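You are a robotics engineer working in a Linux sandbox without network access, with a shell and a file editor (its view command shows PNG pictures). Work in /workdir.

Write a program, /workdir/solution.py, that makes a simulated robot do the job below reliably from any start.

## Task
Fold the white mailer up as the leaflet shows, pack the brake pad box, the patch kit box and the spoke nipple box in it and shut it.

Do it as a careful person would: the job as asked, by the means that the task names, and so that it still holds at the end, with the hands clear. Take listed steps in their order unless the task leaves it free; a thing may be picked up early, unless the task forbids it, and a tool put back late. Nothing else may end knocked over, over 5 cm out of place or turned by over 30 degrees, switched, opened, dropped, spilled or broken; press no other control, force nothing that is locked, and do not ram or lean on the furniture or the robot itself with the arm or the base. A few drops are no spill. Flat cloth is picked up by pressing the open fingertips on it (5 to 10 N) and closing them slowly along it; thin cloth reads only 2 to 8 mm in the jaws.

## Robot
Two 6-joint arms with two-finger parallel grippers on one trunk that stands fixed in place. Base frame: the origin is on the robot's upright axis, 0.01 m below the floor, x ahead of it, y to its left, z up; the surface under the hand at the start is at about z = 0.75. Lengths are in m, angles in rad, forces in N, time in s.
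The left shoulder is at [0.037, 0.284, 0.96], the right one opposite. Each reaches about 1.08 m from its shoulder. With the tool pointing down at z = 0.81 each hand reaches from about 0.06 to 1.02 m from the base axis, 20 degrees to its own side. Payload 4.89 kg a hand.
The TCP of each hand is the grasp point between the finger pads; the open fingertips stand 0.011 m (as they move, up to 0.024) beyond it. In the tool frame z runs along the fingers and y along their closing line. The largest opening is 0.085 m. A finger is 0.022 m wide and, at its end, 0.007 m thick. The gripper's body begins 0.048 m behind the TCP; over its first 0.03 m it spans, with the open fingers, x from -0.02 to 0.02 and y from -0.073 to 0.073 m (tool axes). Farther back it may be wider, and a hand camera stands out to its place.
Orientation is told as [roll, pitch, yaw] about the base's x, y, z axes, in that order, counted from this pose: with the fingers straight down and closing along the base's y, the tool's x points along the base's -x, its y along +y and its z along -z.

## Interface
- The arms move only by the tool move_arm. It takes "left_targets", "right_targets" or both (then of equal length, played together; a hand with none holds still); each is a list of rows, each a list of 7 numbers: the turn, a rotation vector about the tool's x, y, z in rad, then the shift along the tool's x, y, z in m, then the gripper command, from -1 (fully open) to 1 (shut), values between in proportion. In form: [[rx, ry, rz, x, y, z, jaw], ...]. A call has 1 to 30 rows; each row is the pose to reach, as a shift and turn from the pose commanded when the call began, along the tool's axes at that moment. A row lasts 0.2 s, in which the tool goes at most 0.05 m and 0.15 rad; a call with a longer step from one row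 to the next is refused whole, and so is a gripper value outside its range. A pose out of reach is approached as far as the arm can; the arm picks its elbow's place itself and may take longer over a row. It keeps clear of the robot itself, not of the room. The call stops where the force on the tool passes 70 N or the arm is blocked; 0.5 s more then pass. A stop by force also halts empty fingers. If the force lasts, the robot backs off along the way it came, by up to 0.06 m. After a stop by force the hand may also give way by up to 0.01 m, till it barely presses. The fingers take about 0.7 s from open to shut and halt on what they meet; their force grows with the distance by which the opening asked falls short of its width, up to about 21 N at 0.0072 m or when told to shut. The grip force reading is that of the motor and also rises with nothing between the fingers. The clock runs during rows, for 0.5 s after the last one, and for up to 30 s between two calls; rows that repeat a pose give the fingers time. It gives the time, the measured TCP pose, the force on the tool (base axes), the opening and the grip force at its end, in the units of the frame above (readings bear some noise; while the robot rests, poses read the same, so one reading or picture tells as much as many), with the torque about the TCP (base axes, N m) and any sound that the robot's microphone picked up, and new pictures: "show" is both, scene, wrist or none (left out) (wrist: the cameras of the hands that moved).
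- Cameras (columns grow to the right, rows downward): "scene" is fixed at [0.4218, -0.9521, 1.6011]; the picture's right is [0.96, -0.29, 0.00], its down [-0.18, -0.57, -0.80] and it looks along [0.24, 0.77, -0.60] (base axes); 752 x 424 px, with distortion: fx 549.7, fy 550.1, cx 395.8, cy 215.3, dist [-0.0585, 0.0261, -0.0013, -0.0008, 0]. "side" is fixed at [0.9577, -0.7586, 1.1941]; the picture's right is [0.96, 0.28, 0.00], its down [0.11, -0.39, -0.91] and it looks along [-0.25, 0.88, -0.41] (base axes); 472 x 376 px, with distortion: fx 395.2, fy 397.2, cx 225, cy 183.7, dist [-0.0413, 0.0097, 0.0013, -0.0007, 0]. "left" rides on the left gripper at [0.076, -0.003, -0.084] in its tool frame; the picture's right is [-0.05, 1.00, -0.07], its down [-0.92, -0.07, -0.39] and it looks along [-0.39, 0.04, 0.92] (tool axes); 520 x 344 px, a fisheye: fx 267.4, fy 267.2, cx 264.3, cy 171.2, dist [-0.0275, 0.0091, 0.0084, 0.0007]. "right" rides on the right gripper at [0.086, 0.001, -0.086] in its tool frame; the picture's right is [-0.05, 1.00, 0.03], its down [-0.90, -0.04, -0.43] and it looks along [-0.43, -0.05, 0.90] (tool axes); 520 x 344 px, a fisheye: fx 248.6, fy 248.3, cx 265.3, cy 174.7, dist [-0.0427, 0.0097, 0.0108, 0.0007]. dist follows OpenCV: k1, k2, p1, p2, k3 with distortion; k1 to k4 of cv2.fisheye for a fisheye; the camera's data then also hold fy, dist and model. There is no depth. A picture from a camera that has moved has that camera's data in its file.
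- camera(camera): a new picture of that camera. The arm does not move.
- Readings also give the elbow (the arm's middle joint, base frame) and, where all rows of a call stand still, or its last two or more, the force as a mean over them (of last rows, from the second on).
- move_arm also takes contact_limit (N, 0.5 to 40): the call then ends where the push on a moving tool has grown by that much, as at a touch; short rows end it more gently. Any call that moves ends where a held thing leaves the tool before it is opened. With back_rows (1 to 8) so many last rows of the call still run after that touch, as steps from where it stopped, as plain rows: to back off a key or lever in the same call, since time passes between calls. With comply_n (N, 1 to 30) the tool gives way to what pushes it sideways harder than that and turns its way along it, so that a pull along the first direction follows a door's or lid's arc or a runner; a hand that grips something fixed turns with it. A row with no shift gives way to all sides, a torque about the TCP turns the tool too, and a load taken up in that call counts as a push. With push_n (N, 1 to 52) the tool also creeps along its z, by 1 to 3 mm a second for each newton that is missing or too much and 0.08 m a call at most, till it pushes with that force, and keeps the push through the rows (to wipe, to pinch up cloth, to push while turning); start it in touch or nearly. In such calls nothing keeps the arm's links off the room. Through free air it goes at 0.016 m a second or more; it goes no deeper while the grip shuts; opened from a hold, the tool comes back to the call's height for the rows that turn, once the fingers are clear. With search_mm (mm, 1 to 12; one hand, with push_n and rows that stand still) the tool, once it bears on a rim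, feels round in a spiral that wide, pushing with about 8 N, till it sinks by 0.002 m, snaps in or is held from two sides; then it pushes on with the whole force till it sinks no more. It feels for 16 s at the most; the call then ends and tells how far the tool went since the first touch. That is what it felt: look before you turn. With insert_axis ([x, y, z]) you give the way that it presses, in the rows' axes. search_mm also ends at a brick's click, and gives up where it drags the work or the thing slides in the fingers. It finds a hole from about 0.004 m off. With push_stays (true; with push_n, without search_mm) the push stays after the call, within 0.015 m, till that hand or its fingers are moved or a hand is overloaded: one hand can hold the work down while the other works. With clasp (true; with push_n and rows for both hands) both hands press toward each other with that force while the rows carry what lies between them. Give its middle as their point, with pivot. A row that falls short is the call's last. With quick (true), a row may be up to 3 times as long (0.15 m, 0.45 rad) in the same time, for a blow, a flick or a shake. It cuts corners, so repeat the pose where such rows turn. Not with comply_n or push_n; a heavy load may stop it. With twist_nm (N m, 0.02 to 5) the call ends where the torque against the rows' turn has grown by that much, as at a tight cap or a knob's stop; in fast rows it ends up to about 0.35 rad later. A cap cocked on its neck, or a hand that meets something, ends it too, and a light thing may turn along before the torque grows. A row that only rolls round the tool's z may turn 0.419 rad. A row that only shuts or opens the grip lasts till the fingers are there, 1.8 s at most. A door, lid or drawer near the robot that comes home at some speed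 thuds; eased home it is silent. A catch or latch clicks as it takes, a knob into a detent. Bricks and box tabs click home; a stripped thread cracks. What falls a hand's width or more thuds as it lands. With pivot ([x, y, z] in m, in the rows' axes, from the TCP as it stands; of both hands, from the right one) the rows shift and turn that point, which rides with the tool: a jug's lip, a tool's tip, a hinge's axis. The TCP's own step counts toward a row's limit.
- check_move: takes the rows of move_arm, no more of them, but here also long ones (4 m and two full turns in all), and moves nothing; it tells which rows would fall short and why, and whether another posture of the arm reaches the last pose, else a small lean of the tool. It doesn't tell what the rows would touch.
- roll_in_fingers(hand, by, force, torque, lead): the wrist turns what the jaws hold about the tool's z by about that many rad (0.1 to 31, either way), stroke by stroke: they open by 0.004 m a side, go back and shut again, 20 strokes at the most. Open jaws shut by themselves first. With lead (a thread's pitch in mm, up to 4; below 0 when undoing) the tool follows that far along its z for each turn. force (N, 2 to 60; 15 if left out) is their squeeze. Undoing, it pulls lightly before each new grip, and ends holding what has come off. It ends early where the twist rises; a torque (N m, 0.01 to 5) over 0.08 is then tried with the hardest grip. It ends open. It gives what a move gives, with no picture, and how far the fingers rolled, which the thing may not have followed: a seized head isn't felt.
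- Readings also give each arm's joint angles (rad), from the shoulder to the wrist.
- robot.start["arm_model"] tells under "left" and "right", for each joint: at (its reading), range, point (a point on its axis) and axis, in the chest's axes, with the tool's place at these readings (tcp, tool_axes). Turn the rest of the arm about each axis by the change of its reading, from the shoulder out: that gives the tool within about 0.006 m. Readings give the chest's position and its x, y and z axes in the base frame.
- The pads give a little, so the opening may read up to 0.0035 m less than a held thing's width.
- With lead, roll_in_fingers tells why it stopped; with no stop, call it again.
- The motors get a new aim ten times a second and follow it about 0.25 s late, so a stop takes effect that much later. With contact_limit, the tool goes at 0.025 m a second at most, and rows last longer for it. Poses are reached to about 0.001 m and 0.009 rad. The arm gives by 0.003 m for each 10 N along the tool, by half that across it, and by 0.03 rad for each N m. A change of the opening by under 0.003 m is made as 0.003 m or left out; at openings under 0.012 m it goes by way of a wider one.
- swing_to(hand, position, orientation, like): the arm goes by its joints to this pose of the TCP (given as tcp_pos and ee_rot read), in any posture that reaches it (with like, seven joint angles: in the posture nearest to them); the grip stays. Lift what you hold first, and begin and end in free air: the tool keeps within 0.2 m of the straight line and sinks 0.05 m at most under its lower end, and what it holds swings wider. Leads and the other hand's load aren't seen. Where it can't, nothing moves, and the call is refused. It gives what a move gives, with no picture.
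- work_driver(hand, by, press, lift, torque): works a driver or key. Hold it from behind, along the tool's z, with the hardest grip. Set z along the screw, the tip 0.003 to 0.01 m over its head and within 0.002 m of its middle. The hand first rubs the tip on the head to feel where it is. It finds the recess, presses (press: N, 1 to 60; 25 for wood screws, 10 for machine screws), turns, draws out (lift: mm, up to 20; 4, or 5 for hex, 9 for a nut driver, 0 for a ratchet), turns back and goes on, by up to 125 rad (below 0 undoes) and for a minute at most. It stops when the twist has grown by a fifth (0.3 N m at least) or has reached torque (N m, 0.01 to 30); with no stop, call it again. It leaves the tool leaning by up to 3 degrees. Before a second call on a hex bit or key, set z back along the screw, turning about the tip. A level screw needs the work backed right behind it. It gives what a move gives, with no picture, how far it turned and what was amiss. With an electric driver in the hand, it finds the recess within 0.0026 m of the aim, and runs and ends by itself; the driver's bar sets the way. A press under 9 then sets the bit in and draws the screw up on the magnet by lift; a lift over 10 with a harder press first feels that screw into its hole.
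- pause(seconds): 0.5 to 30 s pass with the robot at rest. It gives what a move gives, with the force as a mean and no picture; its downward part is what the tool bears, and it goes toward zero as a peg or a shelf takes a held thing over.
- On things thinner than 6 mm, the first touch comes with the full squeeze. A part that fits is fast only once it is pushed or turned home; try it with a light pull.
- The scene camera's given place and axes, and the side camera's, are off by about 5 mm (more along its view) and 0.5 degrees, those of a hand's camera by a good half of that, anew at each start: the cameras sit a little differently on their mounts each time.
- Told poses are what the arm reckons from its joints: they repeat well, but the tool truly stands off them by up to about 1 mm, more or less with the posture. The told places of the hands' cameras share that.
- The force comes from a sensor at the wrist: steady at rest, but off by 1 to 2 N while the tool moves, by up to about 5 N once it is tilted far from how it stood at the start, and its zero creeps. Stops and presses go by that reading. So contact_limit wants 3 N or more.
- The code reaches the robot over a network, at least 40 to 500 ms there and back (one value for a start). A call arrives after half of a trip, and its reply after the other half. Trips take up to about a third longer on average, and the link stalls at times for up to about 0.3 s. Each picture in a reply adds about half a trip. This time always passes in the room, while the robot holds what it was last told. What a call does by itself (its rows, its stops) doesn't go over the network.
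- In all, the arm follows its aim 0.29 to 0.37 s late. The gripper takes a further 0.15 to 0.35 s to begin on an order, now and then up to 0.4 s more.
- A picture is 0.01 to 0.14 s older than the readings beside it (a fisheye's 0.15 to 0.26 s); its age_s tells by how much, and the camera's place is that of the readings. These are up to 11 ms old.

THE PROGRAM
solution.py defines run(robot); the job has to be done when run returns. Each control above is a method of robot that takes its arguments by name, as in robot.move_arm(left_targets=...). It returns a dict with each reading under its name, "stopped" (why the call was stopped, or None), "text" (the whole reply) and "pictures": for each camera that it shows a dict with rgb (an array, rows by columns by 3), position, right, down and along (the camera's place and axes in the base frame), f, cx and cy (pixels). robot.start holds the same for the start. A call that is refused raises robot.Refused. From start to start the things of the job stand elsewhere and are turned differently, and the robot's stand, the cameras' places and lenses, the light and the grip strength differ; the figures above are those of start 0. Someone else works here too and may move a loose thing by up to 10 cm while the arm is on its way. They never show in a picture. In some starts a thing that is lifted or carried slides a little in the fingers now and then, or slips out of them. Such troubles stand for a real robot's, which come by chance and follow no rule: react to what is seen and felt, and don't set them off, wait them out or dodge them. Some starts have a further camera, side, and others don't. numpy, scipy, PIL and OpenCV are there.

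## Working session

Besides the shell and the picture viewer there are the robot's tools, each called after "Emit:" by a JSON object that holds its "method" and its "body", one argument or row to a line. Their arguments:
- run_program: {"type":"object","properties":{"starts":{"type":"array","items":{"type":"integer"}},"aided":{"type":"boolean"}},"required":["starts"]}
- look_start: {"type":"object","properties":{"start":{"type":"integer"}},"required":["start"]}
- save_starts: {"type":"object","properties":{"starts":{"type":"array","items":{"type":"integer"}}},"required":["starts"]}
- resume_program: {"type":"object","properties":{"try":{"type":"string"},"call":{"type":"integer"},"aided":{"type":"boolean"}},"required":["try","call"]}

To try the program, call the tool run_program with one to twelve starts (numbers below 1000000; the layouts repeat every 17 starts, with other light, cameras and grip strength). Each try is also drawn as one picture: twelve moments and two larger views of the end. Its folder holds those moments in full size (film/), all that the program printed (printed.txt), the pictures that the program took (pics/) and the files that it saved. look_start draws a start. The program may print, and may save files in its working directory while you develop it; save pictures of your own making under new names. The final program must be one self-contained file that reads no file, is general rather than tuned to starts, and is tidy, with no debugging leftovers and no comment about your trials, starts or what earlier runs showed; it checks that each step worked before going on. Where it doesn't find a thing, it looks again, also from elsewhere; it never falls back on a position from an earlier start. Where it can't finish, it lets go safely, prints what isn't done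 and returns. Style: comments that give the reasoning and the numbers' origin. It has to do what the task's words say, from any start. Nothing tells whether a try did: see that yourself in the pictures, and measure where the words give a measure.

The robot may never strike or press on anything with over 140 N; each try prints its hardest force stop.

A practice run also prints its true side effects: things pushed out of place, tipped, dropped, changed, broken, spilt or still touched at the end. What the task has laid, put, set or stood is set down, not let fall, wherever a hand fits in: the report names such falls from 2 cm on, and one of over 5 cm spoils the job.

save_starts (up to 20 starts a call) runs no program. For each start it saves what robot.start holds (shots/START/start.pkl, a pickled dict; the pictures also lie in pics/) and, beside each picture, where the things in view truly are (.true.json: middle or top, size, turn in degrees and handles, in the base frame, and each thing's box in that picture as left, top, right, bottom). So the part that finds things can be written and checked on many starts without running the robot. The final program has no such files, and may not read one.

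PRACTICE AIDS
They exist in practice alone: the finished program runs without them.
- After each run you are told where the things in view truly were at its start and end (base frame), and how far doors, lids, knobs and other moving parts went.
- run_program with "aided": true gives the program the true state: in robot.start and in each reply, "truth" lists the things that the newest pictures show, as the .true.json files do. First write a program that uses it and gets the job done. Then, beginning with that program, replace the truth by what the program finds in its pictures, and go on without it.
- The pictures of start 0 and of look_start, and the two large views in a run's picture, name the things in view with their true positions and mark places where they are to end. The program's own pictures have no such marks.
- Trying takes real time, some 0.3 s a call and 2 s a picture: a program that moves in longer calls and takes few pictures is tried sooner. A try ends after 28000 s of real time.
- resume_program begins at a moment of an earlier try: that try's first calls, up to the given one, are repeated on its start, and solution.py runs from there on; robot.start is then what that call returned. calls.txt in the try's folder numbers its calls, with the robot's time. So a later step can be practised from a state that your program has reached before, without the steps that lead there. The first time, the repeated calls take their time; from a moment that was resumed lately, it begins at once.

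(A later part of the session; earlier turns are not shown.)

```bash
cd /workdir && cat src/a_geom.py && cat src/c_arms.py
```

```text
import re
from itertools import product

import cv2
import numpy as np
from scipy.spatial.transform import Rotation

LEFT, RIGHT = 1, -1             # a side is also the sign of its y
BACK, FRONT = 1, -1             # an end is also the sign of its x
SIDE = {LEFT: "left", RIGHT: "right"}
END = {BACK: "back", FRONT: "front"}
X, Y, UP = np.eye(3)


def vec(*values):
    return np.array(values, float)


def sin(angle):
    return np.sin(np.radians(angle))


def cos(angle):
    return np.cos(np.radians(angle))


def about(axis, angle):
    """The matrix that turns by this angle about a unit axis."""
    return cv2.Rodrigues(np.radians(angle) * np.asarray(axis, float))[0]


def span(first, last, step):
    """Evenly spaced values from first to last, at most a step apart."""
    return np.linspace(first, last, int(np.ceil(abs(last - first) / step)) + 1)


# ---------------------------------------------------------------- shapes

class Slab:
    """A convex outline with a thickness, and points along its edges."""

    def __init__(self, outline, thickness, step):
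        corners = np.array([(x, y, 0) for x, y in outline], float)
        points, tangents = [], []
        normals, limits = [UP, -UP], [thickness / 2] * 2
        for a, b in zip(corners, np.roll(corners, -1, axis=0)):
            length = np.linalg.norm(b - a)
            count = int(round(length / step))
            for i, face in product(range(count), (1, -1)):
                points.append(a + (b - a) * (i + 0.5) / count + face * thickness / 2 * UP)
                tangents.append((b - a) / length)
            normal = np.cross(b - a, UP) / length
            normals.append(normal * np.sign(normal @ (a - corners.mean(0))))
            limits.append(normals[-1] @ a)
        self.points, self.tangents = np.array(points), np.array(tangents)
        # The solid is a shade smaller than its edges, so it can't hide those that face us.
        self.normals, self.limits = np.array(normals), np.array(limits) - thickness / 50

    def hides(self, eye, points):
        """Which of the points lie behind the slab, all in the slab's own frame."""
        rate = (points - eye) @ self.normals.T + 1e-12
        crossing = (self.limits - self.normals @ eye) / rate
        enters = np.where(rate < 0, crossing, 0).max(1)
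        leaves = np.where(rate > 0, crossing, 1).min(1)
        return enters < leaves


def blank_panels():
    """The blank as {name: (parent, point of the crease, way out from it, slab)}.

    The sizes are those of the die cut, measured in rectified pictures. The origin is the
    floor's middle, x runs toward the lid, and creases lie halfway through the 3 mm board.
    """
    def rectangle(x0, x1, y0, y1):
        return [(x0, y0), (x1, y0), (x1, y1), (x0, y1)]

    flap_half = [(230.9, 77), (270, 77), (284, 71), (290, 57)]
    rows = [("floor", None, 0, X, rectangle(-56.3, 56.3, -93.4, 93.4)),
            ("front", "floor", 56.3, -X, rectangle(-121, -56.3, -90, 90)),
            ("back", "floor", 56.3, X, rectangle(56.3, 121.4, -90, 90)),
            ("lid", "back", 121.4, X, rectangle(121.4, 230.9, -82.1, 82.1)),
            ("flap", "lid", 230.9, X, flap_half + [(x, -y) for x, y in flap_half[::-1]])]
    ear = [(60, 90), (60, 142), (103, 142), (117.5, 118), (118.8, 90)]
    wing = [(123.8, 82.1), (126, 92), (131.5, 104), (140.5, 116), (154, 128), (170, 138),
            (205, 138), (224, 82.1)]
    for s, side in SIDE.items():
        for name, parent, crease, outline in (
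                ("front ear", "front", 90, [(-x, y) for x, y in ear]),
                ("back ear", "back", 90, ear),
                ("wing", "lid", 82.1, wing),
                ("outer", "floor", 93.4, rectangle(-58, 58, 93.4, 158.3)),
                ("top", side + " outer", 158.3, rectangle(-53.5, 53.5, 158.3, 165.1)),
                ("inner", side + " top", 165.1,
                 [(-53.5, 165.1), (53.5, 165.1), (51, 227.8), (-51, 227.8)])):
            rows.append((f"{side} {name}", parent, crease, s * Y,
                         [(x, s * y) for x, y in outline]))
    return {name: (parent, crease * out, out, Slab(outline, 3, 8))
            for name, parent, crease, out, outline in rows}


PANELS = blank_panels()
CUBE = Slab([(-0.5, -0.5), (0.5, -0.5), (0.5, 0.5), (-0.5, 0.5)], 1, 0.1)


def mailer_parts(state):
    """The mailer as {name: (slab, axes, origin)} in the base frame.

    The state holds x, y and yaw of the floor, z of the table, and for each other panel
    the angle by which it is folded against its parent.
    """
    parts = {}
    for name, (parent, crease, out, slab) in PANELS.items():
        if parent is None:
            axes, origin = about(UP, state["yaw"]), vec(state["x"], state["y"], state["z"] + 1.5)
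        else:
            _, base_axes, base_origin = parts[parent]
            axes = base_axes @ about((out[1], -out[0], 0), state[name])
            origin = base_origin + (base_axes - axes) @ crease
        parts[name] = slab, axes, origin
    return parts


def telling(parts):
    """Which edge points show as true edges: a crease that lies flat is only a soft band."""
    marks = {name: np.ones(len(slab.points), bool) for name, (slab, _, _) in parts.items()}
    for name, (parent, crease, out, _) in PANELS.items():
        if name in parts and parent in parts and parts[name][1][:, 2] @ parts[parent][1][:, 2] > 0.9:
            for panel in (name, parent):
                marks[panel] &= np.abs((parts[panel][0].points - crease) @ out) > 0.1
    return np.hstack(list(marks.values()))


def edges_of(parts):
    """Points on the parts' edges, and for each a second one 1 mm along its edge."""
    points = np.vstack([slab.points @ axes.T + origin for slab, axes, origin in parts.values()])
    ways = np.vstack([slab.tangents @ axes.T for slab, axes, _ in parts.values()])
    return points, points + ways / np.linalg.norm(ways, axis=1, keepdims=True)


# ---------------------------------------------------------------- moving

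class GiveUp(Exception):
    """The job can't be carried on."""


def tool(side, out=0, near=0, spin=0, swing=0):
    """The tool's axes. With no angles it points down and closes along y, camera in front.

    spin rolls the camera toward the hand's own side (at 90 the jaws close along x), out
    leans the wrist to that side, near leans it to the front, swing turns all that about z.
    """
    return (about(UP, side * swing) @ about(Y, -near) @ about(X, -side * out)
            @ about(UP, -side * spin) @ np.diag([-1.0, 1, -1]))


def tip_length(gap):
    """How far the fingertips stand beyond the TCP: they swing on links of 57 mm."""
    return np.sqrt(57.15 ** 2 - (gap / 2 - 5) ** 2) - 32.9


def hand_boxes(gap):
    """Boxes round a hand, as two opposite corners in the tool's axes from the fingertips.
    The last two are its camera and its wrist."""
    # Half the size along x; y from and to; the height over the tips from and to.
    finger = [(12, gap / 2 - 1, gap / 2 + 9, 0, 40), (15, gap / 2 - 1, gap / 2 + 20, 38, 50),
              (20, gap / 3, gap / 2 + 30, 48, 66), (21, 0, 66 + gap / 10, 66, 100)]
    boxes = [((-x, f * y0, -z0), (x, f * y1, -z1)) for x, y0, y1, z0, z1 in finger for f in (1, -1)]
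    return np.array(boxes + [((-56, -45, -100), (105, 45, -150)), ((-60, -60, -150), (60, 60, -330))])


def touches(pose, points):
    """Whether a hand at this pose would touch any of the points."""
    tip, axes, gap = pose
    local = (points - tip) @ axes
    return any(((local > box.min(0)) & (local < box.max(0))).all(1).any() for box in hand_boxes(gap))


def backed(pose, distance):
    """A pose drawn back along the fingers."""
    tip, axes, gap = pose
    return tip - distance * axes[:, 2], axes, gap


class Arms:
    """Both arms. A pose is (point between the fingertips, tool axes, gap of the jaws),
    given in the mailer's frame."""

    def __init__(self, robot):
        self.robot, self.reading = robot, robot.start
        self.origin, self.frame = np.zeros(3), np.eye(3)
        self.heard = ""
        self.aims = {s: self.read(s) for s in SIDE}     # TCP, axes and gap, in the base frame

    def read(self, side):
        name = SIDE[side]
        axes = Rotation.from_euler("xyz", self.reading[name + "_ee_rot"]).as_matrix() @ tool(side)
        return 1000 * np.array(self.reading[name + "_tcp_pos"]), axes, self.gap(side)

    def gap(self, side):
        return 1000 * self.reading[SIDE[side] + "_finger_gap"]

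    def force(self, side):
        return self.frame.T @ self.reading[SIDE[side] + "_contact_force"]

    def to_mailer(self, tcp, axes, gap):
        tip = tcp + tip_length(gap) * axes[:, 2]
        return self.frame.T @ (tip - self.origin), self.frame.T @ axes, gap

    def to_base(self, tip, axes, gap):
        axes = self.frame @ axes
        return self.origin + self.frame @ tip - tip_length(gap) * axes[:, 2], axes, gap

    def tip(self, side):
        return self.to_mailer(*self.read(side))[0]

    def pose(self, side, shift=0, gap=None):
        """The pose last asked for, shifted or with another gap."""
        tip, axes, old_gap = self.to_mailer(*self.aims[side])
        return tip + shift, axes, old_gap if gap is None else gap

    def anchor(self, *sides):
        """Rows are relative, so reckoning on from the measured pose takes out the arm's error."""
        for side in sides:
            self.aims[side] = (*self.read(side)[:2], self.aims[side][2])

    def rows(self, side, poses, step):
        """A path cut into rows of at most step mm and 7.5 degrees, inside a row's limits."""
        rows, (tip, axes, gap) = [], self.pose(side)
        for next_tip, next_axes, next_gap in poses:
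            turn = Rotation.from_matrix(axes.T @ next_axes).as_rotvec(degrees=True)
            count = max(np.linalg.norm(next_tip - tip) / step, np.linalg.norm(turn) / 7.5, 1)
            for k in np.linspace(0, 1, int(np.ceil(count)) + 1)[1:]:
                rows.append(self.to_base(tip + k * (next_tip - tip), axes @ about(turn, k),
                                         gap + k * (next_gap - gap)))
            tip, axes, gap = next_tip, next_axes, next_gap
        return rows

    def targets(self, side, rows):
        """Rows as the robot takes them: turns and shifts from the pose last asked for."""
        start, start_axes, _ = self.aims[side]
        table = [[*Rotation.from_matrix(start_axes.T @ axes).as_rotvec(),
                  *start_axes.T @ (tcp - start) / 1000, np.clip(1 - gap / 42.5, -1, 1)]
                 for tcp, axes, gap in rows]
        return {SIDE[side] + "_targets": np.array(table).tolist()}

    def reaches(self, side, poses):
        rows = [self.to_base(*pose) for pose in poses]
        return "fall short" not in self.robot.check_move(**self.targets(side, rows))["text"]

    def move(self, side, poses, step=40, hold=0, laden=False, **options):
        """Follows a path, then holds still for some rows. Gives why it stopped, or None."""
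        rows = self.rows(side, poses, step)
        rows += rows[-1:] * hold
        while rows:
            batch = rows[:30]
            self.reading = self.robot.move_arm(**self.targets(side, batch), **options)
            self.heard += str(self.reading.get("heard") or "")
            stopped = self.reading["stopped"]
            row = re.search(r"stopped in row (\d+)", self.reading["text"])
            done = min(int(row[1]), len(batch)) if row else len(batch)
            self.aims[side] = batch[done - 1]
            if stopped:
                self.anchor(*SIDE)
            elif "push_n" in options or self.shortfall(side) > 12:
                self.anchor(side)
            if stopped and (laden or "left the tool" not in self.reading["text"]):
                return stopped
            rows = rows[done:]
            if stopped and rows:    # card that springs off a finger reads as a lost load: go on
                rows = self.rows(side, [self.to_mailer(*rows[0])], step) + rows[1:]
        return None

    def shortfall(self, side):
        """How far the tool is from its aim, beyond the 0.5 mm per N that arm and pads give."""
        distance = np.linalg.norm(self.read(side)[0] - self.aims[side][0])
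        return distance - 0.5 * np.linalg.norm(self.force(side))

    def go(self, side, poses, step=40, within=1.5):
        """Moves through free air, and makes sure of having arrived."""
        for _ in range(3):
            if self.move(side, poses, step, hold=1):
                raise GiveUp(f"the {SIDE[side]} arm met something on its way")
            self.anchor(side)
            miss, poses = np.linalg.norm(self.pose(side)[0] - poses[-1][0]), poses[-1:]
            if miss < within:
                return
        if miss > within + 8:
            raise GiveUp(f"the {SIDE[side]} arm doesn't reach")

    def feel(self, side, poses, step=5, limit=4):
        """Moves slowly, and tells whether a touch ended the move."""
        return bool(self.move(side, poses, step, contact_limit=limit))

    def grip(self, side, gap):
        self.move(side, [self.pose(side, gap=gap)], hold=3)

    def press(self, side, force):
        """Presses straight down, and goes on pressing while the other hand works."""
        down = (self.aims[side][1].T @ -UP).tolist()
        self.move(side, [self.pose(side)], hold=4, push_n=force, push_stays=True, insert_axis=down)

    def wait(self, seconds):
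        self.reading = self.robot.pause(seconds=seconds)

    def blocks(self, viewer):
        """Blocks round the parts of the hands that a hand's camera can see, as point clouds."""
        clouds = []
        for side in SIDE:
            tcp, axes, gap = self.read(side)
            for box in hand_boxes(gap)[:-2 if side == viewer else None]:
                grid = np.array(list(product(*np.linspace(*box, 3).T)))
                clouds.append(tcp + (grid + tip_length(gap) * UP) @ axes.T)
        return clouds
```

```bash
cd /workdir && sed -n 1,400p src/d_job.py
```

```text
# ---------------------------------------------------------------- the job

def insist(what, act, done, tries=4):
    """Acts until the check is met. act is told which try it is, counted from 0."""
    for attempt in range(tries):
        if done():
            return
        act(attempt)
    if not done():
        raise GiveUp(what + " didn't work")


class Bench:
    """What is known of the things on the table, and the moves that all steps share."""

    def __init__(self, robot):
        self.robot, self.arms = robot, Arms(robot)
        self.mounts = {s: np.zeros(6) for s in SIDE}
        self.whites = {}
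        # The middle of the region in which the flat blank is looked for.
        self.mailer = {**dict.fromkeys(PANELS, 0.0), "x": 550, "y": 0, "z": 742, "yaw": 0}
        self.cartons = dict.fromkeys(CARTONS)

    def view(self, side):
        picture = self.robot.camera(camera=SIDE[side])["pictures"][SIDE[side]]
        return View(picture, side, self.mounts[side], self.arms.blocks(side))

    def adopt(self, state):
        self.mailer = state
        # The soft pads first bear on a surface 0.8 mm below where the pictures put it.
        self.arms.origin = vec(state["x"], state["y"], state["z"] - 0.8)
        self.arms.frame = about(UP, state["yaw"])

    def on(self, panel, point, angle=None):
        """Where a point of the flat blank is now, or would be with its panel at this angle."""
        state = {**self.mailer, "x": 0, "y": 0, "z": 0, "yaw": 0}
        if angle is not None:
            state[panel] = angle
        _, axes, origin = mailer_parts(state)[panel]
        return origin + axes @ point

    def aloft(self, point, axes):
        """A pose for looking. It goes by the robot's axes, however the mailer is turned."""
        return self.arms.frame.T @ point, self.arms.frame.T @ axes, 85

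    def park(self, s, *way):
        """Out of the other hand's way, with the whole mailer in view."""
        self.arms.go(s, [*way, self.aloft(vec(-40, s * 200, 190), tool(s, out=25, spin=60))], within=40)

    def look(self, s, expected=None):
        """Measures the mailer from the hand's parking place.

        expected: {panel: (least, likely, greatest angle)} for the folds just worked.
        """
        expected = expected or {}
        state = {**self.mailer, **{name: angles[1] for name, angles in expected.items()}}
        ranges = {name: angles[::2] for name, angles in expected.items()}
        self.park(s)
        views = [self.view(s)]
        fit = track_mailer(views, state, ranges)
        if fit is None:
            self.arms.go(s, [self.aloft(vec(-40, s * 150, 260), tool(s, out=10, spin=30))], within=40)
            fit = track_mailer(views + [self.view(s)], state, ranges)
            self.park(s)
        if fit is None:
            raise GiveUp("the mailer can't be made out")
        self.adopt(fit)

    def find_blank(self):
        """Finds the flat blank, and uses it as a chart to calibrate both hand cameras."""
        for x in (None, 400, 550):
            if x:
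                self.adopt({**self.mailer, "x": 550, "y": 0, "yaw": 0})
                for s in SIDE:
                    self.mounts[s][:] = 0
                    self.arms.go(s, [(vec(x - 550, s * 170, 330), tool(s), 85)], within=40)
            views = [self.view(s) for s in SIDE]
            state = search(views, mailer_parts, self.mailer, 260, 10, span(-60, 60, 3.3))
            if self.calibrate(views, state) and self.calibrate(self.circle(), self.mailer):
                return
        raise GiveUp("the mailer can't be found")

    def circle(self):
        """Views from ways far apart, which tell a camera's error from the blank's place."""
        views = []
        for s in SIDE:
            self.park(s)
        for s in SIDE:
            for y, spin in ((50, 110), (20, -45)):
                self.arms.go(s, [(vec(20, s * y, 140), tool(s, spin=spin), 85)], within=40)
                views.append(self.view(s))
            self.park(s)
            views.append(self.view(s))
        return views

    def calibrate(self, views, state):
        """Fits the blank and the cameras' mounts together; tells whether all views agree."""
        state = refine(views, mailer_parts, state, dict(x=20, y=20, z=15, yaw=5),
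                       widths=(6, 4, 2.5, 1.5, 1, 1), calibrate=True)
        parts = mailer_parts(state)
        results = [match([view], parts) for view in views]
        if quality(views, parts) < 0.3 or any(total < 0.25 * count - 10 for total, count in results):
            return False
        self.adopt(state)
        spots = np.array(list(product(span(-40, 200, 20), span(-70, 70, 20), [3])))
        for view in views:
            cells = view.cell(view.project(spots @ self.arms.frame.T + self.arms.origin))
            self.whites[view.hand] = np.median(view.rgb[cells], axis=0) + 1
        return True

    def local(self, carton):
        """A carton's x, y and turn in the mailer's frame; the turn between -90 and 90."""
        x, y, _ = self.arms.frame.T @ (vec(carton["x"], carton["y"], 0) - self.arms.origin)
        return x, y, (carton["yaw"] - self.mailer["yaw"] + 90) % 180 - 90

    def inside(self, carton):
        x, y, _ = self.local(carton)
        return abs(x) < 56 and abs(y) < 90

    def level(self, point):
        """The height of what a carton at this point lies on: the mailer's floor or the table."""
        inside = point is not None and self.inside(dict(x=point[0], y=point[1], yaw=0))
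        return self.mailer["z"] + 3 * inside

    def spot(self, s, names, view=None):
        """Looks for cartons from where the hand is; tells whether all of them were seen."""
        view = view or self.view(s)
        for name in names:
            self.cartons[name] = find_carton(view, self.whites[s], name, self.level, self.cartons[name])
        return all(self.cartons[name] for name in names)

    def survey(self, names):
        """Looks over the table from one place after another until these cartons are found."""
        places = list(product(((20, 290), (-20, 40), (150, 290), (-90, 290), (20, 420)), SIDE))
        while missing := [name for name in names if not self.cartons[name]]:
            if not places:
                raise GiveUp("the " + " and the ".join(missing) + " can't be found")
            (x, y), s = places.pop(0)
            pose = self.aloft(vec(x, s * y, 260), tool(s))
            if self.arms.reaches(s, [pose]):
                self.arms.go(s, [self.arms.pose(s, 70 * UP), pose], within=40)
                self.spot(s, missing)
                self.park(s, self.aloft(vec(-40, s * 200, 260), tool(s)))

    def handy(self, poses, first):
        """The side whose arm reaches all of poses(side), the first one by preference."""
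        return next((s for s in (first, -first) if self.arms.reaches(s, poses(s))), first)

    def pin(self, s, pose, force):
        """Holds the mailer down with the fingertips, from a pose just over it."""
        self.arms.go(s, [(pose[0] + 60 * UP, *pose[1:])], within=5)
        self.arms.go(s, [pose], step=20, within=5)
        self.arms.press(s, force)

    def hold_front(self, s):
        """Pinches the front wall, leaning outward to leave the room over the box free."""
        tip, axes = vec(-57, s * 22, 38), tool(s, out=35, spin=90)
        if np.linalg.norm(self.arms.tip(s) - tip) < 5:
            return
        self.arms.go(s, [backed((tip, axes, 40), 90)], within=5)
        self.arms.go(s, [(tip, axes, 40)])
        self.arms.grip(s, 0)
        # Card that is clamped between a hard pinch and the table chatters, so lift it a little.
        self.arms.move(s, [(tip + vec(0.7, 0, 1.5), axes, 0)], hold=1)

    def hold_side(self, s):
        """Two fingertips on a side wall's outer edge hold the box and leave the lid its way."""
        self.pin(s, (vec(0, s * 96, 72), tool(s, out=30, spin=90), 75), 14)

    def let_go(self, s, gap=None):
        if gap:
            self.arms.grip(s, gap)
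        lifted = self.arms.pose(s, 12 * UP)
        self.arms.go(s, [lifted, backed(lifted, 45)], step=20, within=40)


class Folder(Bench):
    """Steps 2 to 5 of the leaflet: walls, ears, side walls and their rolled inner walls.

    A crease keeps a bit over half of the angle that it was bent by, so each fold that has to
    stand by itself is bent far past square.
    """

    def lift_edge(self, s, crease, out, radius, pad, push, force, shrink):
        """Raises a flat panel, under which no finger fits, by friction on its cut edge.

        A pad pushes the edge toward the crease and follows the edge's arc up to square.
        crease: a point of it; out: from there to the edge; push: the way the pad pushes;
        pad: (touching point from the tip, tool axes, gap); shrink: what the panel bows by.
        """
        arms, (offset, axes, gap) = self.arms, pad
        start = crease + radius * out - offset - 5 * push
        # Coming from over the panel, the finger nudges aside a carton that lies in its place.
        arms.go(s, [(start - 20 * out + 70 * UP, axes, gap)], within=40)
        arms.go(s, [(start + reach * out + 10 * UP, axes, gap) for reach in (-20, -20, -5, 6, 6, 0)], step=20)
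        zero = arms.force(s)
        # The fingertip has to ride on the table, or it slips over the 3 mm edge.
        if arms.feel(s, [(start - 1.5 * UP, axes, gap)], step=3, limit=3) and arms.tip(s)[2] > 8:
            return arms.go(s, [arms.pose(s, 70 * UP)], within=40)
        for _ in range(4):
            load = (arms.force(s) - zero)[2]
            if load > 1.5:
                break
            arms.move(s, [arms.pose(s, 0.35 * (load - 3) * UP)], hold=2)
        low = arms.tip(s)[2]

        def bear_on():
            for _ in range(6):
                felt = arms.force(s) - zero
                missing = force + felt @ push + 0.4 * max(felt[2], 0)    # less the table's friction
                if missing < 1:
                    break
                arms.move(s, [arms.pose(s, min(3, 0.3 + missing / 2.5) * push)], hold=2)

        arms.move(s, [arms.pose(s, 6 * push)], step=3, hold=2)
        bear_on()
        # Leaving the table upsets the push, so it is set once more 2 mm up.
        arms.move(s, [arms.pose(s, (2 + 0.5 * max((arms.force(s) - zero)[2], 0)) * UP)], step=1, hold=2)
        if (zero - arms.force(s)) @ push > force / 4:
            bear_on()
        first = np.degrees((arms.tip(s)[2] - low) / radius)
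        spoke = radius - 0.4 * force                                 # arms give 0.4 mm per N
        centre = arms.pose(s)[0] - spoke * (out * cos(first) + UP * sin(first))

        def arc(angle):
            return centre + (spoke - shrink * min(1, angle / 30)) * (out * cos(angle) + UP * sin(angle)), axes, gap

        arms.move(s, [arc(first + (90 - first) * k * k) for k in span(0.04, 1, 0.04)], hold=2)
        arms.move(s, [arc(a) for a in span(85, 50, 7)])              # ease it back
        away = 15 * (out * cos(50) + UP * sin(50))
        arms.go(s, [arms.pose(s, away), arms.pose(s, away + 35 * UP)], step=15, within=40)

    @staticmethod
    def wing_pad(s):
        """The far pad of the open jaws, set square to the rear edge of the lid's wing."""
        axes = about(UP, s * 10) @ tool(s, near=-2.5, spin=90)
        return 42.5 * s * axes[:, 1], axes, 85

    def lift_back(self, s, attempt):
        """The back wall comes up with the lid, which is lifted by its wing."""
        self.pin(-s, (vec(-20, s * 25, 9), tool(-s, out=30, spin=90), 0), 30)
        self.lift_edge(s, vec(56.3, s * 103, 0), X, 162.5, self.wing_pad(s),
                       vec(-cos(19), -s * sin(19), 0), 6.5 + attempt, -0.5)
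        self.let_go(-s)
        self.look(s, {"back": (0, 35, 50), "lid": (-10, 1, 25)})

    def lift_front(self, s, attempt):
        self.pin(-s, (vec(10, s * 30, 9), tool(-s, out=30, spin=90), 0), 30)
        self.arms.go(s, [(vec(-130, s * 70, 190), tool(s), 0)], within=40)
        self.lift_edge(s, vec(-56.3, s * 30, 0), -X, 64.7, (11 * X, tool(s), 0), X, 12 + 3 * attempt, 1.5)
        self.let_go(-s)
        self.look(s, {"front": (0, 43, 60)})

    def overbend_back(self, s):
        """Bends the back wall forward to 155 degrees, with the upright lid as a connecting rod."""
        arms, axes = self.arms, tool(s, spin=90)

        def behind(angle):      # the far pad behind the wing's rear edge, 163 mm from the floor
            edge = vec(56.3 + 163 * cos(angle) + 1.5 * sin(angle), s * 110, 163 * sin(angle))
            return edge - vec(42.5, 0, 13.5 + 1.5 * cos(angle)), axes, 85

        def rod(wall, lid=90, gap=0):
            tip = vec(56.3 + 65.1 * cos(wall) + 70 * cos(lid), s * 110,
                      1.5 + 65.1 * sin(wall) + 70 * sin(lid))
            return tip, tool(s, near=lid - 90, spin=90), gap

        first = self.mailer["back"] + 0.6 * self.mailer["lid"] - 7
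        arms.go(s, [backed(behind(first), 110), behind(first)], within=3)
        arms.move(s, [behind(a) for a in span(first, 90, 5)])
        arms.move(s, [arms.pose(s, -12 * UP), (rod(90)[0] - 8 * X, axes, 22)], step=6, hold=1)
        arms.move(s, [rod(90)], step=3, hold=3)
        arms.move(s, [rod(a) for a in (*span(95, 135, 5), *span(137, 155, 2))])
        arms.wait(12)           # the crease creeps while it is held
        # The lid was bent backward meanwhile: a nod forward leaves it leaning just off the box.
        arms.move(s, [rod(a) for a in span(150, 90, 7)] + [rod(90, 100)], hold=2)
        arms.move(s, [rod(90, 85)] + [rod(90, 85, gap) for gap in span(0, 60, 8)], hold=2)
        arms.go(s, [arms.pose(s, 50 * UP), arms.pose(s, vec(-60, s * 50, 55))], within=40)
        self.look(s, {"back": (60, 86, 100), "lid": (-30, -7, 15)})

    def overbend_front(self, s):
        """Pushes the front wall over until its ears meet the side walls, and holds it there."""
        def behind(angle):      # the side of the shut fingers on the wall's outside, near its top
            point = self.on("front", vec(-108, s * 45, -1.5), angle) - 11 * X
            return point + (angle < 90) * 13 * vec(-cos(angle), 0, sin(angle) - 1), tool(s), 0

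        first = max(self.mailer["front"] - 18, 18)
        start = (behind(first)[0] - 3 * X, tool(s), 0)
        self.arms.go(s, [backed(start, 90), start], within=3)
        self.arms.move(s, [behind(a) for a in (*span(first, 135, 7.5), *span(138, 150, 3))])
        self.arms.wait(15)
        self.arms.go(s, [behind(a) for a in span(140, 60, 10)] + [backed(behind(60), 70)], within=40)
        self.look(s, {"front": (40, 85, 100)})

    def raise_walls(self):
        def rear_poses(s):
            offset, axes, gap = self.wing_pad(s)
            return [(vec(228, s * 105, z) - offset, axes, gap) for z in (70, 0)]

        m = self.mailer
        s = self.handy(rear_poses, LEFT if m["y"] + 175 * sin(m["yaw"]) > 0 else RIGHT)
        insist("lifting the back wall", lambda attempt: self.lift_back(s, attempt),
               lambda: self.mailer["back"] > 18)
        insist("lifting the front wall", lambda attempt: self.lift_front(s, attempt),
               lambda: self.mailer["front"] > 25)
        # The holder moves out to a side wall, for the two walls now sweep over the floor.
        self.pin(-s, (vec(0, -s * 190, 7), tool(-s, out=15, spin=90), 85), 25)
        insist("raising the back wall", lambda _: self.overbend_back(s), lambda: self.mailer["back"] > 76)
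        insist("raising the front wall", lambda _: self.overbend_front(s), lambda: self.mailer["front"] > 72)
        self.let_go(-s)
        self.park(-s)

    def square_up(self):
        """Slides the mailer, clear of the cartons, to where the hands can lean out on both
        sides of it: square to the robot and 520 mm or more ahead of it. It goes back by
        140 mm at most, which is still well inside where its lid lay."""
        self.survey(list(CARTONS))
        points = np.vstack([edges_of(carton_parts(carton))[0] for carton in self.cartons.values()])
        now = vec(self.mailer["x"], self.mailer["y"], self.mailer["yaw"])

        def cost(path):
            rooms = [(np.abs((points - vec(x, y, 0)) @ about(UP, yaw))[:, :2] - (58, 230)).max(1).min()
                     for x, y, yaw in path]
            x, y, yaw = path[-1]
            return abs(x - 520) + 0.3 * abs(y) + 4 * abs(yaw) + 2 * sum(max(20 - room, 0) for room in rooms)

        # The powers let the sideways shift and the turn come before or after the shift back.
        path = min(([now + k ** vec(1, *powers) * change for k in span(0.1, 1, 0.1)]
                    for change in product(span(0, 140, 20), span(-80, 80, 20), span(0, -now[2], 8))
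                    for powers in product((0.4, 2), repeat=2)), key=cost)
        self.arms.go(LEFT, [self.arms.pose(LEFT, 80 * UP)], within=40)
        self.hold_front(RIGHT)
        hold, places = self.arms.pose(RIGHT), []
        for x, y, yaw in path:
            self.adopt({**self.mailer, "x": x, "y": y, "yaw": yaw})
            places.append(self.arms.to_base(*hold))
        self.arms.move(RIGHT, [self.arms.to_mailer(*place) for place in places], step=8, hold=1)

    def fold_ear(self, s, end, attempt):
        """Sweeps an ear inward with the side of the shut fingers, 38 mm from its crease."""
        name = f"{SIDE[s]} {END[end]} ear"

        def behind(angle):
            tip = self.on(name, vec(74.3 if end == BACK else -91.3, s * 128, -12.5), angle) - 1.5 * UP
            # Under the lid's wing the hand leans out, and swings round to the front as it goes.
            share = np.clip((angle - 25) / 125, 0, 1)
            return tip, tool(s, 40 - 20 * share, 0, 90, 90 * share) if end == BACK else tool(s), 0

        if end == BACK:
            start = (behind(0)[0] + 25 * X, *behind(0)[1:])
            self.arms.go(s, [backed(start, 130), start], within=3)
        else:
            self.arms.go(s, [backed(behind(-20), 70), behind(-20)], within=3)
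        self.arms.move(s, [behind(a) for a in span(-10, 160 + 4 * attempt, 10)], hold=10)
        self.arms.move(s, [behind(a) for a in span(150, 60, 10)])
        self.arms.go(s, [backed(behind(60), 85)], within=40)
        self.look(s, {**self.leaning(), name: (0, 87, 110)})

    def leaning(self):
        """How the back wall and the lid may stand after a push."""
        return {"back": (62, self.mailer["back"], 95), "lid": (-25, self.mailer["lid"], 20)}

    def fold_ears(self, s):
        for end in END:
            name = f"{SIDE[s]} {END[end]} ear"
            insist("folding the " + name, lambda attempt: self.fold_ear(s, end, attempt),
                   lambda: self.mailer[name] > 74)

    def side_angles(self, s, outer, top, inner):
        return {f"{SIDE[s]} outer": outer, f"{SIDE[s]} top": top, f"{SIDE[s]} inner": inner}

    def lift_side(self, s):
        def lift(attempt):
            self.lift_edge(s, vec(0, s * 93.4, 0), s * Y, 134.4, (-11 * s * Y, tool(s, spin=90), 0),
                           -s * Y, 5 + attempt, 1.5)
            self.look(s, self.side_angles(s, (0, 36, 57), (0, 7, 30), (0, 1, 9)))

        insist(f"lifting the {SIDE[s]} wall", lift, lambda: self.mailer[f"{SIDE[s]} outer"] > 20)

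    def erect_back(self, s):
        """Pushes the back wall upright by the lid's wing: a leaning wall lifts its ears, and
        the side walls can't roll over them."""
        def behind(x, z):
            return vec(x - 42.5, s * 110, z), tool(s, spin=90), 85

        def push(attempt):
            x, _, z = self.on("lid", vec(215, 0, 0))       # level with the wing's upper edge
            self.arms.go(s, [behind(x + 22, 200), behind(x + 22, min(z - 14, 140))], within=5)
            self.arms.move(s, [behind(48 - 5 * attempt, 140)], step=10, hold=5 + 20 * attempt)
            self.arms.move(s, [behind(95, 140)], step=5)
            self.arms.go(s, [behind(95, 200)], within=40)
            self.mailer["back"] = 85
            self.look(s, self.leaning())

        insist("setting the back wall upright", push, lambda: self.mailer["back"] > 83.5)

    def roll_side(self, s):
        """Stands a side wall up and rolls its inner wall over the ears, between open jaws."""
        arms, gap = self.arms, 52

        def inner_finger_at(y, z):      # its back pushes the wall's outer face
```

```bash
cd /workdir && sed -n 395,780p src/d_job.py
```

```text
    def roll_side(self, s):
        """Stands a side wall up and rolls its inner wall over the ears, between open jaws."""
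        arms, gap = self.arms, 52

        def inner_finger_at(y, z):      # its back pushes the wall's outer face
            return vec(-3, s * (y + 7 + gap / 2), z), tool(s), gap

        def raising(angle):
            return inner_finger_at(94.9 + 138 * cos(angle), 134 * sin(angle) - 13.5)

        def tipping(angle):             # 47 mm up the inner wall; two creases share the bend
            return inner_finger_at(93.4 - 6.9 * sin(angle / 2) - 47 * sin(angle) + 1.5 * cos(angle),
                                   66.4 + 6.9 * cos(angle / 2) + 47 * cos(angle) + 1.5 * sin(angle))

        first = self.mailer[f"{SIDE[s]} outer"] - 6
        arms.go(s, [backed(raising(first), 110), raising(first)], within=3)
        arms.move(s, [raising(a) for a in span(first, 90, 5)])
        arms.move(s, [tipping(a) for a in span(0, 90, 7.5)])
        # The jaws sink astride the wall, the outer finger beside it, and close on the way.
        sinking = [(vec(-3, s * (94.5 - 0.4 * g), z), tool(s), g)
                   for z, g in ((60, 52), (35, 50), (25, 46), (18, 38), (15, 30))]
        if not arms.feel(s, sinking, step=4, limit=18):
            arms.move(s, [(vec(-3, s * (95 - g / 2), 19.5 - 0.15 * g), tool(s), g)
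                          for g in span(28, 10, 1.5)], hold=2)
            arms.grip(s, 0)
        rolled = arms.gap(s) < 13
        arms.grip(s, 30 if rolled else gap)
        arms.go(s, [arms.pose(s, 70 * UP)], within=5)
        return rolled

    def seat_side(self, s):
        """Presses on the wall's top until the tabs click into the floor's slots."""
        arms = self.arms
        arms.go(s, [(vec(-3, s * 87, 80), tool(s), 0)] * 4)
        arms.move(s, [(vec(-3, s * 87, 59), tool(s), 0)], step=2, hold=3)   # about 17 N
        arms.go(s, [arms.pose(s, 50 * UP)], within=40)

    def latched(self, s):
        outer, top, inner = (self.mailer[name] for name in self.side_angles(s, 0, 0, 0))
        return outer > 85 and top + inner > 165

    def close_side(self, s):
        def roll(_):
            self.erect_back(s)
            self.arms.heard = ""
            if self.roll_side(s):
                self.seat_side(s)
            if "click" in self.arms.heard:
                angles = self.side_angles(s, (75, 90, 93), (87, 90, 93), (87, 90, 93))
            else:
                angles = self.side_angles(s, (30, 52, 93), (0, 40, 93), (0, 55, 99))
            self.look(s, {**angles, **self.leaning()})

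        insist(f"rolling the {SIDE[s]} wall in", roll, lambda: self.latched(s))

    def fold_tray(self):
        """While one hand works on its own side, the other one holds the front wall."""
        self.raise_walls()
        self.square_up()
        for s, steps in ((LEFT, [self.fold_ears]), (RIGHT, [self.fold_ears, self.lift_side]),
                         (LEFT, [self.lift_side, self.close_side]), (RIGHT, [self.close_side])):
            self.hold_front(-s)
            self.look(s, {"front": (84, 90, 96), **self.leaning()})
            for step in steps:
                step(s)
            self.let_go(-s, 35)
            self.look(-s, {"front": (70, 88, 96), **self.leaning()})


class Packer(Bench):
    """Sets the cartons side by side on the floor, lengthwise from front to back."""

    def outline(self, parts):
        return (edges_of(parts)[0] - self.arms.origin) @ self.arms.frame

    def obstacles(self, name):
        others = [carton_parts(carton) for other, carton in self.cartons.items() if carton and other != name]
        return np.vstack([self.outline(parts) for parts in (mailer_parts(self.mailer), *others)])

    def inspect(self, s, names):
        """Looks straight down into the tray, so that the walls hide none of the floor."""
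        self.arms.go(s, [(vec(0, 0, 150), tool(s), 85)], within=40)
        view = self.view(s)
        self.adopt(track_mailer([view], self.mailer, {}) or self.mailer)
        return self.spot(s, names, view)

    def grasp_pose(self, s, name):
        """A pose astride the carton's width that is in reach and has room, or None.

        The wrist leans 8 degrees toward the camera, which later keeps it off the open lid.
        """
        carton = self.cartons[name]
        x, y, turn = self.local(carton)
        obstacles = self.obstacles(name)
        swing = (s * turn + 120) % 180 - 120        # camera to the front or to the outside
        for extra, near in product((0, -180 * np.sign(swing)), (8, 0)):
            pose = vec(x, y, 4.5), tool(s, near=near, swing=swing + extra), carton["width"] + 14
            way = [(pose[0] + height * UP, *pose[1:]) for height in span(95, 0, 20)]
            if not any(touches(step, obstacles) for step in way) and self.arms.reaches(s, way):
                return pose
        return None

    def squeeze(self, s, width):
        """Closes on a carton with 3 to 7 N, since these cartons may cave in from 10 N on.

        The force grows by 3 to 6 N per mm. That takes steps finer than the jaws make, so
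        each goes by way of a wider opening.
        """
        gap = width + 1
        while gap > width - 5:
            self.arms.move(s, [self.arms.pose(s, gap=gap + 4.5)] * 3 + [self.arms.pose(s, gap=gap)], hold=2)
            force = self.arms.reading[SIDE[s] + "_grip_force"]
            if force >= 3.3:
                return True
            gap -= (6.5 - force) / 6
        return False

    def pick(self, s, name):
        """Takes hold of a carton, looking again from close by since it may have been moved."""
        arms = self.arms
        for height, drift in ((95, np.inf), (28, 20), (0, 6)):
            pose = self.grasp_pose(s, name)
            if pose is None or np.linalg.norm((pose[0] - arms.tip(s))[:2]) > drift:
                return False
            if height:
                arms.go(s, [(pose[0] + height * UP, *pose[1:])], within=height / 15)
                if not self.spot(s, [name]):
                    return False
        arms.feel(s, [pose])
        return arms.tip(s)[2] < 9 and self.squeeze(s, self.cartons[name]["width"])

    def place(self, s, name, side, room):
        """Carries the held carton in over the side wall and sets it down by touch.

        side: LEFT, RIGHT or 0 for the middle; room: how far from the middle its inner edge
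        is to lie. The hand is too wide to stand near a wall, so there it leans 20 degrees
        toward the middle and sets the carton on that edge.
        """
        arms, width = self.arms, self.cartons[name]["width"]
        tip, axes, gap = arms.pose(s)
        square = tool(s, near=np.degrees(np.arccos(min(1, -axes[2, 2]))))
        path = [(tip + 30 * UP, axes, gap)]
        if tip[0] > 0:                              # round the lid's wing
            path += [(vec(tip[0], s * max(s * tip[1], 255), 35), axes, gap),
                     (vec(0, s * 255, 35), square, gap)]
        lean = about(X, 20 * side)
        goal = vec(3, side * room, 3) + lean @ vec(0, side * width / 2, tip[2])
        path += [(vec(0, s * 160, 90), square, gap), (vec(3, 0, 90), square, gap)]
        if arms.move(s, path, step=25, hold=1, laden=True):
            arms.feel(s, [arms.pose(s, (tip - arms.tip(s)) * UP)])
            return
        arms.anchor(s)
        arms.move(s, [(goal + 80 * UP, lean @ square, gap)])
        arms.feel(s, [(goal - 1.5 * UP, lean @ square, gap)], limit=3.5)
        if arms.tip(s)[2] > goal[2] + 22:           # caught on a wall: back to the table for a new hold
            arms.move(s, [(goal + 80 * UP, lean @ square, gap)] + path[::-1], step=25)
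            arms.feel(s, [(tip, axes, gap)])

    def release(self, s):
        """Opens the jaws just enough to come free, and rises."""
        arms = self.arms
        arms.grip(s, min(arms.pose(s)[2] + 7, 85))
        rise = max(98 - arms.pose(s)[0][2], 0) * UP
        arms.go(s, [arms.pose(s, 0.2 * rise), arms.pose(s, rise)], step=15, within=40)

    def shove(self, s, name, goal):
        """Slides a carton to an x and y, with the shut fingers pressing lightly on its top."""
        arms, carton, axes = self.arms, self.cartons[name], tool(s, near=8)
        x, y, _ = self.local(carton)
        top = vec(x, y - 6 * np.sign(y), carton["z"] + carton["height"] - self.mailer["z"])
        arms.go(s, [(top + 110 * UP, axes, 0)] * 4 + [(top + 8 * UP, axes, 0)])
        arms.feel(s, [(top - 5 * UP, axes, 0)], step=1, limit=3.5)
        arms.move(s, [arms.pose(s, vec(goal[0] - x, goal[1] - y, 0))], step=3, hold=1)
        arms.go(s, [arms.pose(s, 90 * UP), arms.pose(s, 110 * UP, 85)], within=40)

    def clearing(self, s, name):
        """A place near a carton that leaves the fingers more room."""
        place, obstacles = vec(*self.local(self.cartons[name])[:2]), self.obstacles(name)[:, :2]
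        return max((place + 40 * vec(cos(angle), sin(angle)) for angle in range(0, 360, 20)),
                   key=lambda p: min(np.linalg.norm(obstacles - p, axis=1).min(), 90)
                   - 0.2 * np.linalg.norm(p - (0, s * 250)))

    def fetch(self, name, side, room):
        """Brings one carton into the tray, whatever happens to it on the way."""
        s = None
        for _ in range(9):
            self.survey([name])
            carton = self.cartons[name]
            nearer = LEFT if self.local(carton)[1] > 0 else RIGHT
            if s and (s != nearer or self.inside(carton)):
                self.park(s)
            if self.inside(carton):
                return
            s = nearer
            if self.grasp_pose(s, name) is None:
                self.shove(s, name, self.clearing(s, name))
            else:
                if self.pick(s, name):
                    self.place(s, name, side, room)
                self.release(s)
            over_tray = np.abs(self.arms.tip(s)[:2]).max() < 90
            if not (self.inspect if over_tray else self.spot)(s, [name]):
                self.park(s)
        raise GiveUp(f"packing the {name} didn't work")

    def in_the_way(self, carton, side, room):
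        """Whether a carton lies where the flap, a wing or the last carton has to come down."""
        x, y, _ = self.outline(carton_parts(carton)).T
        return x.min() < -49 or np.abs(y).max() > 79.5 or (side and (side * y).min() < room - 4)

    def pack(self):
        # The outer two leave room for the last carton and a finger on either side of it.
        room = list(self.cartons.values())[-1]["width"] / 2 + 11.5
        for name, side in zip(CARTONS, (LEFT, RIGHT, 0)):
            self.fetch(name, side, room)
            s = side or RIGHT
            for _ in range(2):
                carton = self.cartons[name]
                if carton and self.in_the_way(carton, side, room):
                    self.hold_side(-s)
                    self.shove(s, name, (3, side * (room - 1 + carton["width"] / 2)))
                    self.let_go(-s)
                    self.park(-s)
                    self.inspect(s, [name])
                    self.park(s)


class Shutter(Bench):
    """Steps 6 and 7 of the leaflet: wings and flap bent, lid shut with the flap inside."""

    @staticmethod
    def on_lid(opening, point):
        """A point given from the lid's hinge, x out of its top and z along it, with the lid
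        open by this angle."""
        return vec(56.8, 0, 66.6) + about(Y, opening - 90) @ point

    def opening(self):
        return 180 - self.mailer["back"] - self.mailer["lid"]

    def flap_grip(self, s, opening, angle, gap=0):
        tip = self.on_lid(opening, vec(0, s * 25, 109.5) + about(Y, -angle) @ (15 * UP))
        return tip, about(Y, opening - 90 - angle) @ tool(s, out=30, spin=90), gap

    def bend_flap(self, s):
        """Bends the flap by 120 degrees only: its spring against the front wall is all that
        keeps the lid shut. The lid tips back meanwhile to keep the wrist off the table."""
        arms, opening = self.arms, self.opening()
        start = self.flap_grip(s, opening, self.mailer["flap"], 40)
        arms.go(s, [arms.pose(s, 90 * UP), backed(start, 75)], within=5)
        arms.go(s, [start])
        arms.grip(s, 0)
        arms.move(s, [self.flap_grip(s, opening + (128 - opening) * a / 120, a)
                      for a in span(self.mailer["flap"], 120, 7)], hold=3)
        arms.move(s, [self.flap_grip(s, 128 - 38 * k, 120 - 54 * k) for k in span(0, 1, 0.12)])
        arms.grip(s, 30)
        arms.go(s, [backed(arms.pose(s), 65)], within=40)
        self.look(s, {"lid": (-30, -8, 10), "flap": (0, 63, 90)})

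    def bend_wing(self, s, attempt):
        """Turns a wing inward by its tip, then folds it onto the lid between the jaws."""
        arms, name = self.arms, SIDE[s] + " wing"
        lid = about(Y, self.opening() - 90)
        crease = self.on_lid(self.opening(), vec(0, s * 82.1, 48))
        out, inward, axes, gap = s * Y, -lid[:, 0], lid @ tool(s, out=62, spin=90), 42

        def way(angle):
            return out * cos(angle) + inward * sin(angle)

        def pinching(angle, gap=0):
            return crease + 15 * way(angle), about(np.cross(out, inward), angle) @ axes, gap

        def pushing(angle):             # the back of the front finger on the wing's outside
            return crease + 42 * way(angle) - 1.5 * way(angle + 90) - (gap / 2 + 7) * inward + 5 * out, axes, gap

        def astride(depth, gap):        # the rear finger stays on the lid's outside
            return crease - depth * out + (gap / 2 - 3) * inward, axes, gap

        arms.go(s, [(vec(40, s * 220, 200), tool(s, out=50, spin=90), 40)], within=40)
        if self.mailer[name] < 30:
            arms.go(s, [backed(pinching(0, 40), 75), pinching(0, 40)])
            arms.grip(s, 0)
            arms.move(s, [pinching(a) for a in span(0, 85, 7)], hold=2)
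            arms.move(s, [pinching(a) for a in span(85, 48, 7)])
            arms.grip(s, 30)
            arms.go(s, [backed(pinching(48, 30), 65)], within=40)
        arms.go(s, [backed(pushing(20), 30), pushing(25)])
        arms.move(s, [pushing(a) for a in span(30, 95, 7)])
        # A last gap of 15 mm bends it by 163 degrees, from which it springs back to square.
        arms.move(s, [astride(*p) for p in ((15, 40), (28, 36), (36, 26), (38, 15 - 3.5 * attempt))],
                  step=5, hold=4)
        arms.move(s, [astride(38, gap)], step=4, hold=1)
        arms.go(s, [backed(astride(38, gap), 90)], step=10, within=40)
        self.look(s, {"lid": (-30, self.mailer["lid"], 10), name: (0, 91, 108)})

    def pressing(self, s, opening, setback, near=-6, gap=62):
        """Open jaws with the rear fingertip on the lid, this far back from its front edge."""
        point = self.on_lid(opening, vec(1.5, s * 25, 109.5 - setback))
        return point - gap / 2 * vec(cos(near), 0, sin(near)), tool(s, near=near, spin=90), gap

    def close_lid(self, s):
        """Forks the corner of lid and flap with open jaws. The rear finger lowers the lid, and
        the front one tucks the flap under, so that its tip clears the front wall."""
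        arms, gap = self.arms, 52

        def pressing(opening, setback, near=0, gap=gap):
            return self.pressing(s, opening, setback, near, gap)

        def forking(opening, angle):    # the front finger 28 mm down the flap
            across, _, along = about(Y, -angle) @ vec(1.5, 0, 28) - 1.5 * X
            slant = np.degrees(np.arcsin(-across / gap))
            return pressing(opening, gap * cos(slant) - along, slant - opening)

        opening = self.opening()
        start = pressing(opening + 5, 13, gap=85)
        arms.go(s, [arms.pose(s, 70 * UP), backed(start, 90), start])
        arms.move(s, [pressing(a, np.interp(a, (38, 85), (26, 13)), np.interp(a, (38, 70), (-9, 0)), 85)
                      for a in span(opening, 38, 5)])
        arms.move(s, [pressing(38, 26, -9, g) for g in span(85, gap, 5)], hold=1)
        # The tip passes the wall with the lid 31 degrees open, if bent by more than 106.
        arms.move(s, [forking(38, a) for a in span(self.mailer["flap"], 116, 4)])
        arms.move(s, [forking(a, np.interp(a, (19, 26), (108, 116))) for a in span(38, 19, 2)])
        # The rear finger stays at its spot, for a sliding one would drag the box along.
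        arms.move(s, [pressing(19, 50.6, near, 59 - near / 2) for near in span(14, -6, 4)])
        self.press_lid(s, 19, 50.6, 8)

    def press_lid(self, s, opening, setback, force):
        self.arms.feel(s, [self.pressing(s, a, setback) for a in span(opening, -6, 1.5)], limit=force)
        self.arms.wait(5)
        self.arms.go(s, [self.arms.pose(s, 12 * UP)], step=2, within=40)
        self.arms.go(s, [self.arms.pose(s, 70 * UP)], step=15, within=40)

    def shut_lid(self, s, attempt):
        self.hold_side(-s)
        opening = self.opening()
        if opening > 30:
            self.close_lid(s)
        else:                           # the flap is inside already
            start = self.pressing(s, opening + 8, 12)
            self.arms.go(s, [backed(start, 70), start])
            self.press_lid(s, opening + 8, 12, 8 + 4 * attempt)
        self.let_go(-s)
        self.park(-s)
        self.look(s, {"lid": (0, 90, 93), "flap": (45, 88, 110)})

    def shut(self):
        def flap_poses(s):
            return [backed(self.flap_grip(s, 100, 0), 75), self.flap_grip(s, 128, 120),
                    backed(self.flap_grip(s, 90, 66), 65)]

        first = self.handy(flap_poses, LEFT)
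        for s in (first, -first):
            self.hold_front(-s)
            self.look(s, {"lid": (-30, self.mailer["lid"], 15)})
            insist("bending the flap", lambda _: self.bend_flap(s), lambda: self.mailer["flap"] > 45)
            insist(f"bending the {SIDE[s]} wing", lambda attempt: self.bend_wing(s, attempt),
                   lambda: self.mailer[SIDE[s] + " wing"] > 83)
            self.let_go(-s, 35)
            self.look(-s)
        s = self.handy(lambda s: [(vec(45, s * 25, 250), tool(s, spin=90), 85)], LEFT)
        insist("shutting the lid", lambda attempt: self.shut_lid(s, attempt), lambda: self.opening() < 3)


class Job(Folder, Packer, Shutter):
    def withdraw(self):
        """Lets go of everything and raises both hands."""
        for s in SIDE:
            self.arms.anchor(s)
            self.arms.grip(s, min(self.arms.gap(s) + 15, 85))
            self.arms.feel(s, [backed(self.arms.pose(s), 100)], limit=20)


def run(robot):
    job = Job(robot)
    steps = [("finding the mailer", job.find_blank), ("folding it", job.fold_tray),
             ("packing it", job.pack), ("shutting it", job.shut)]
    for index, (_, step) in enumerate(steps):
        try:
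            step()
        except (GiveUp, robot.Refused) as reason:
            print(f"Stopped, because {reason}. Not done:", ", ".join(name for name, _ in steps[index:]))
            job.withdraw()
            return
    print("The mailer is folded, packed and shut.")
```

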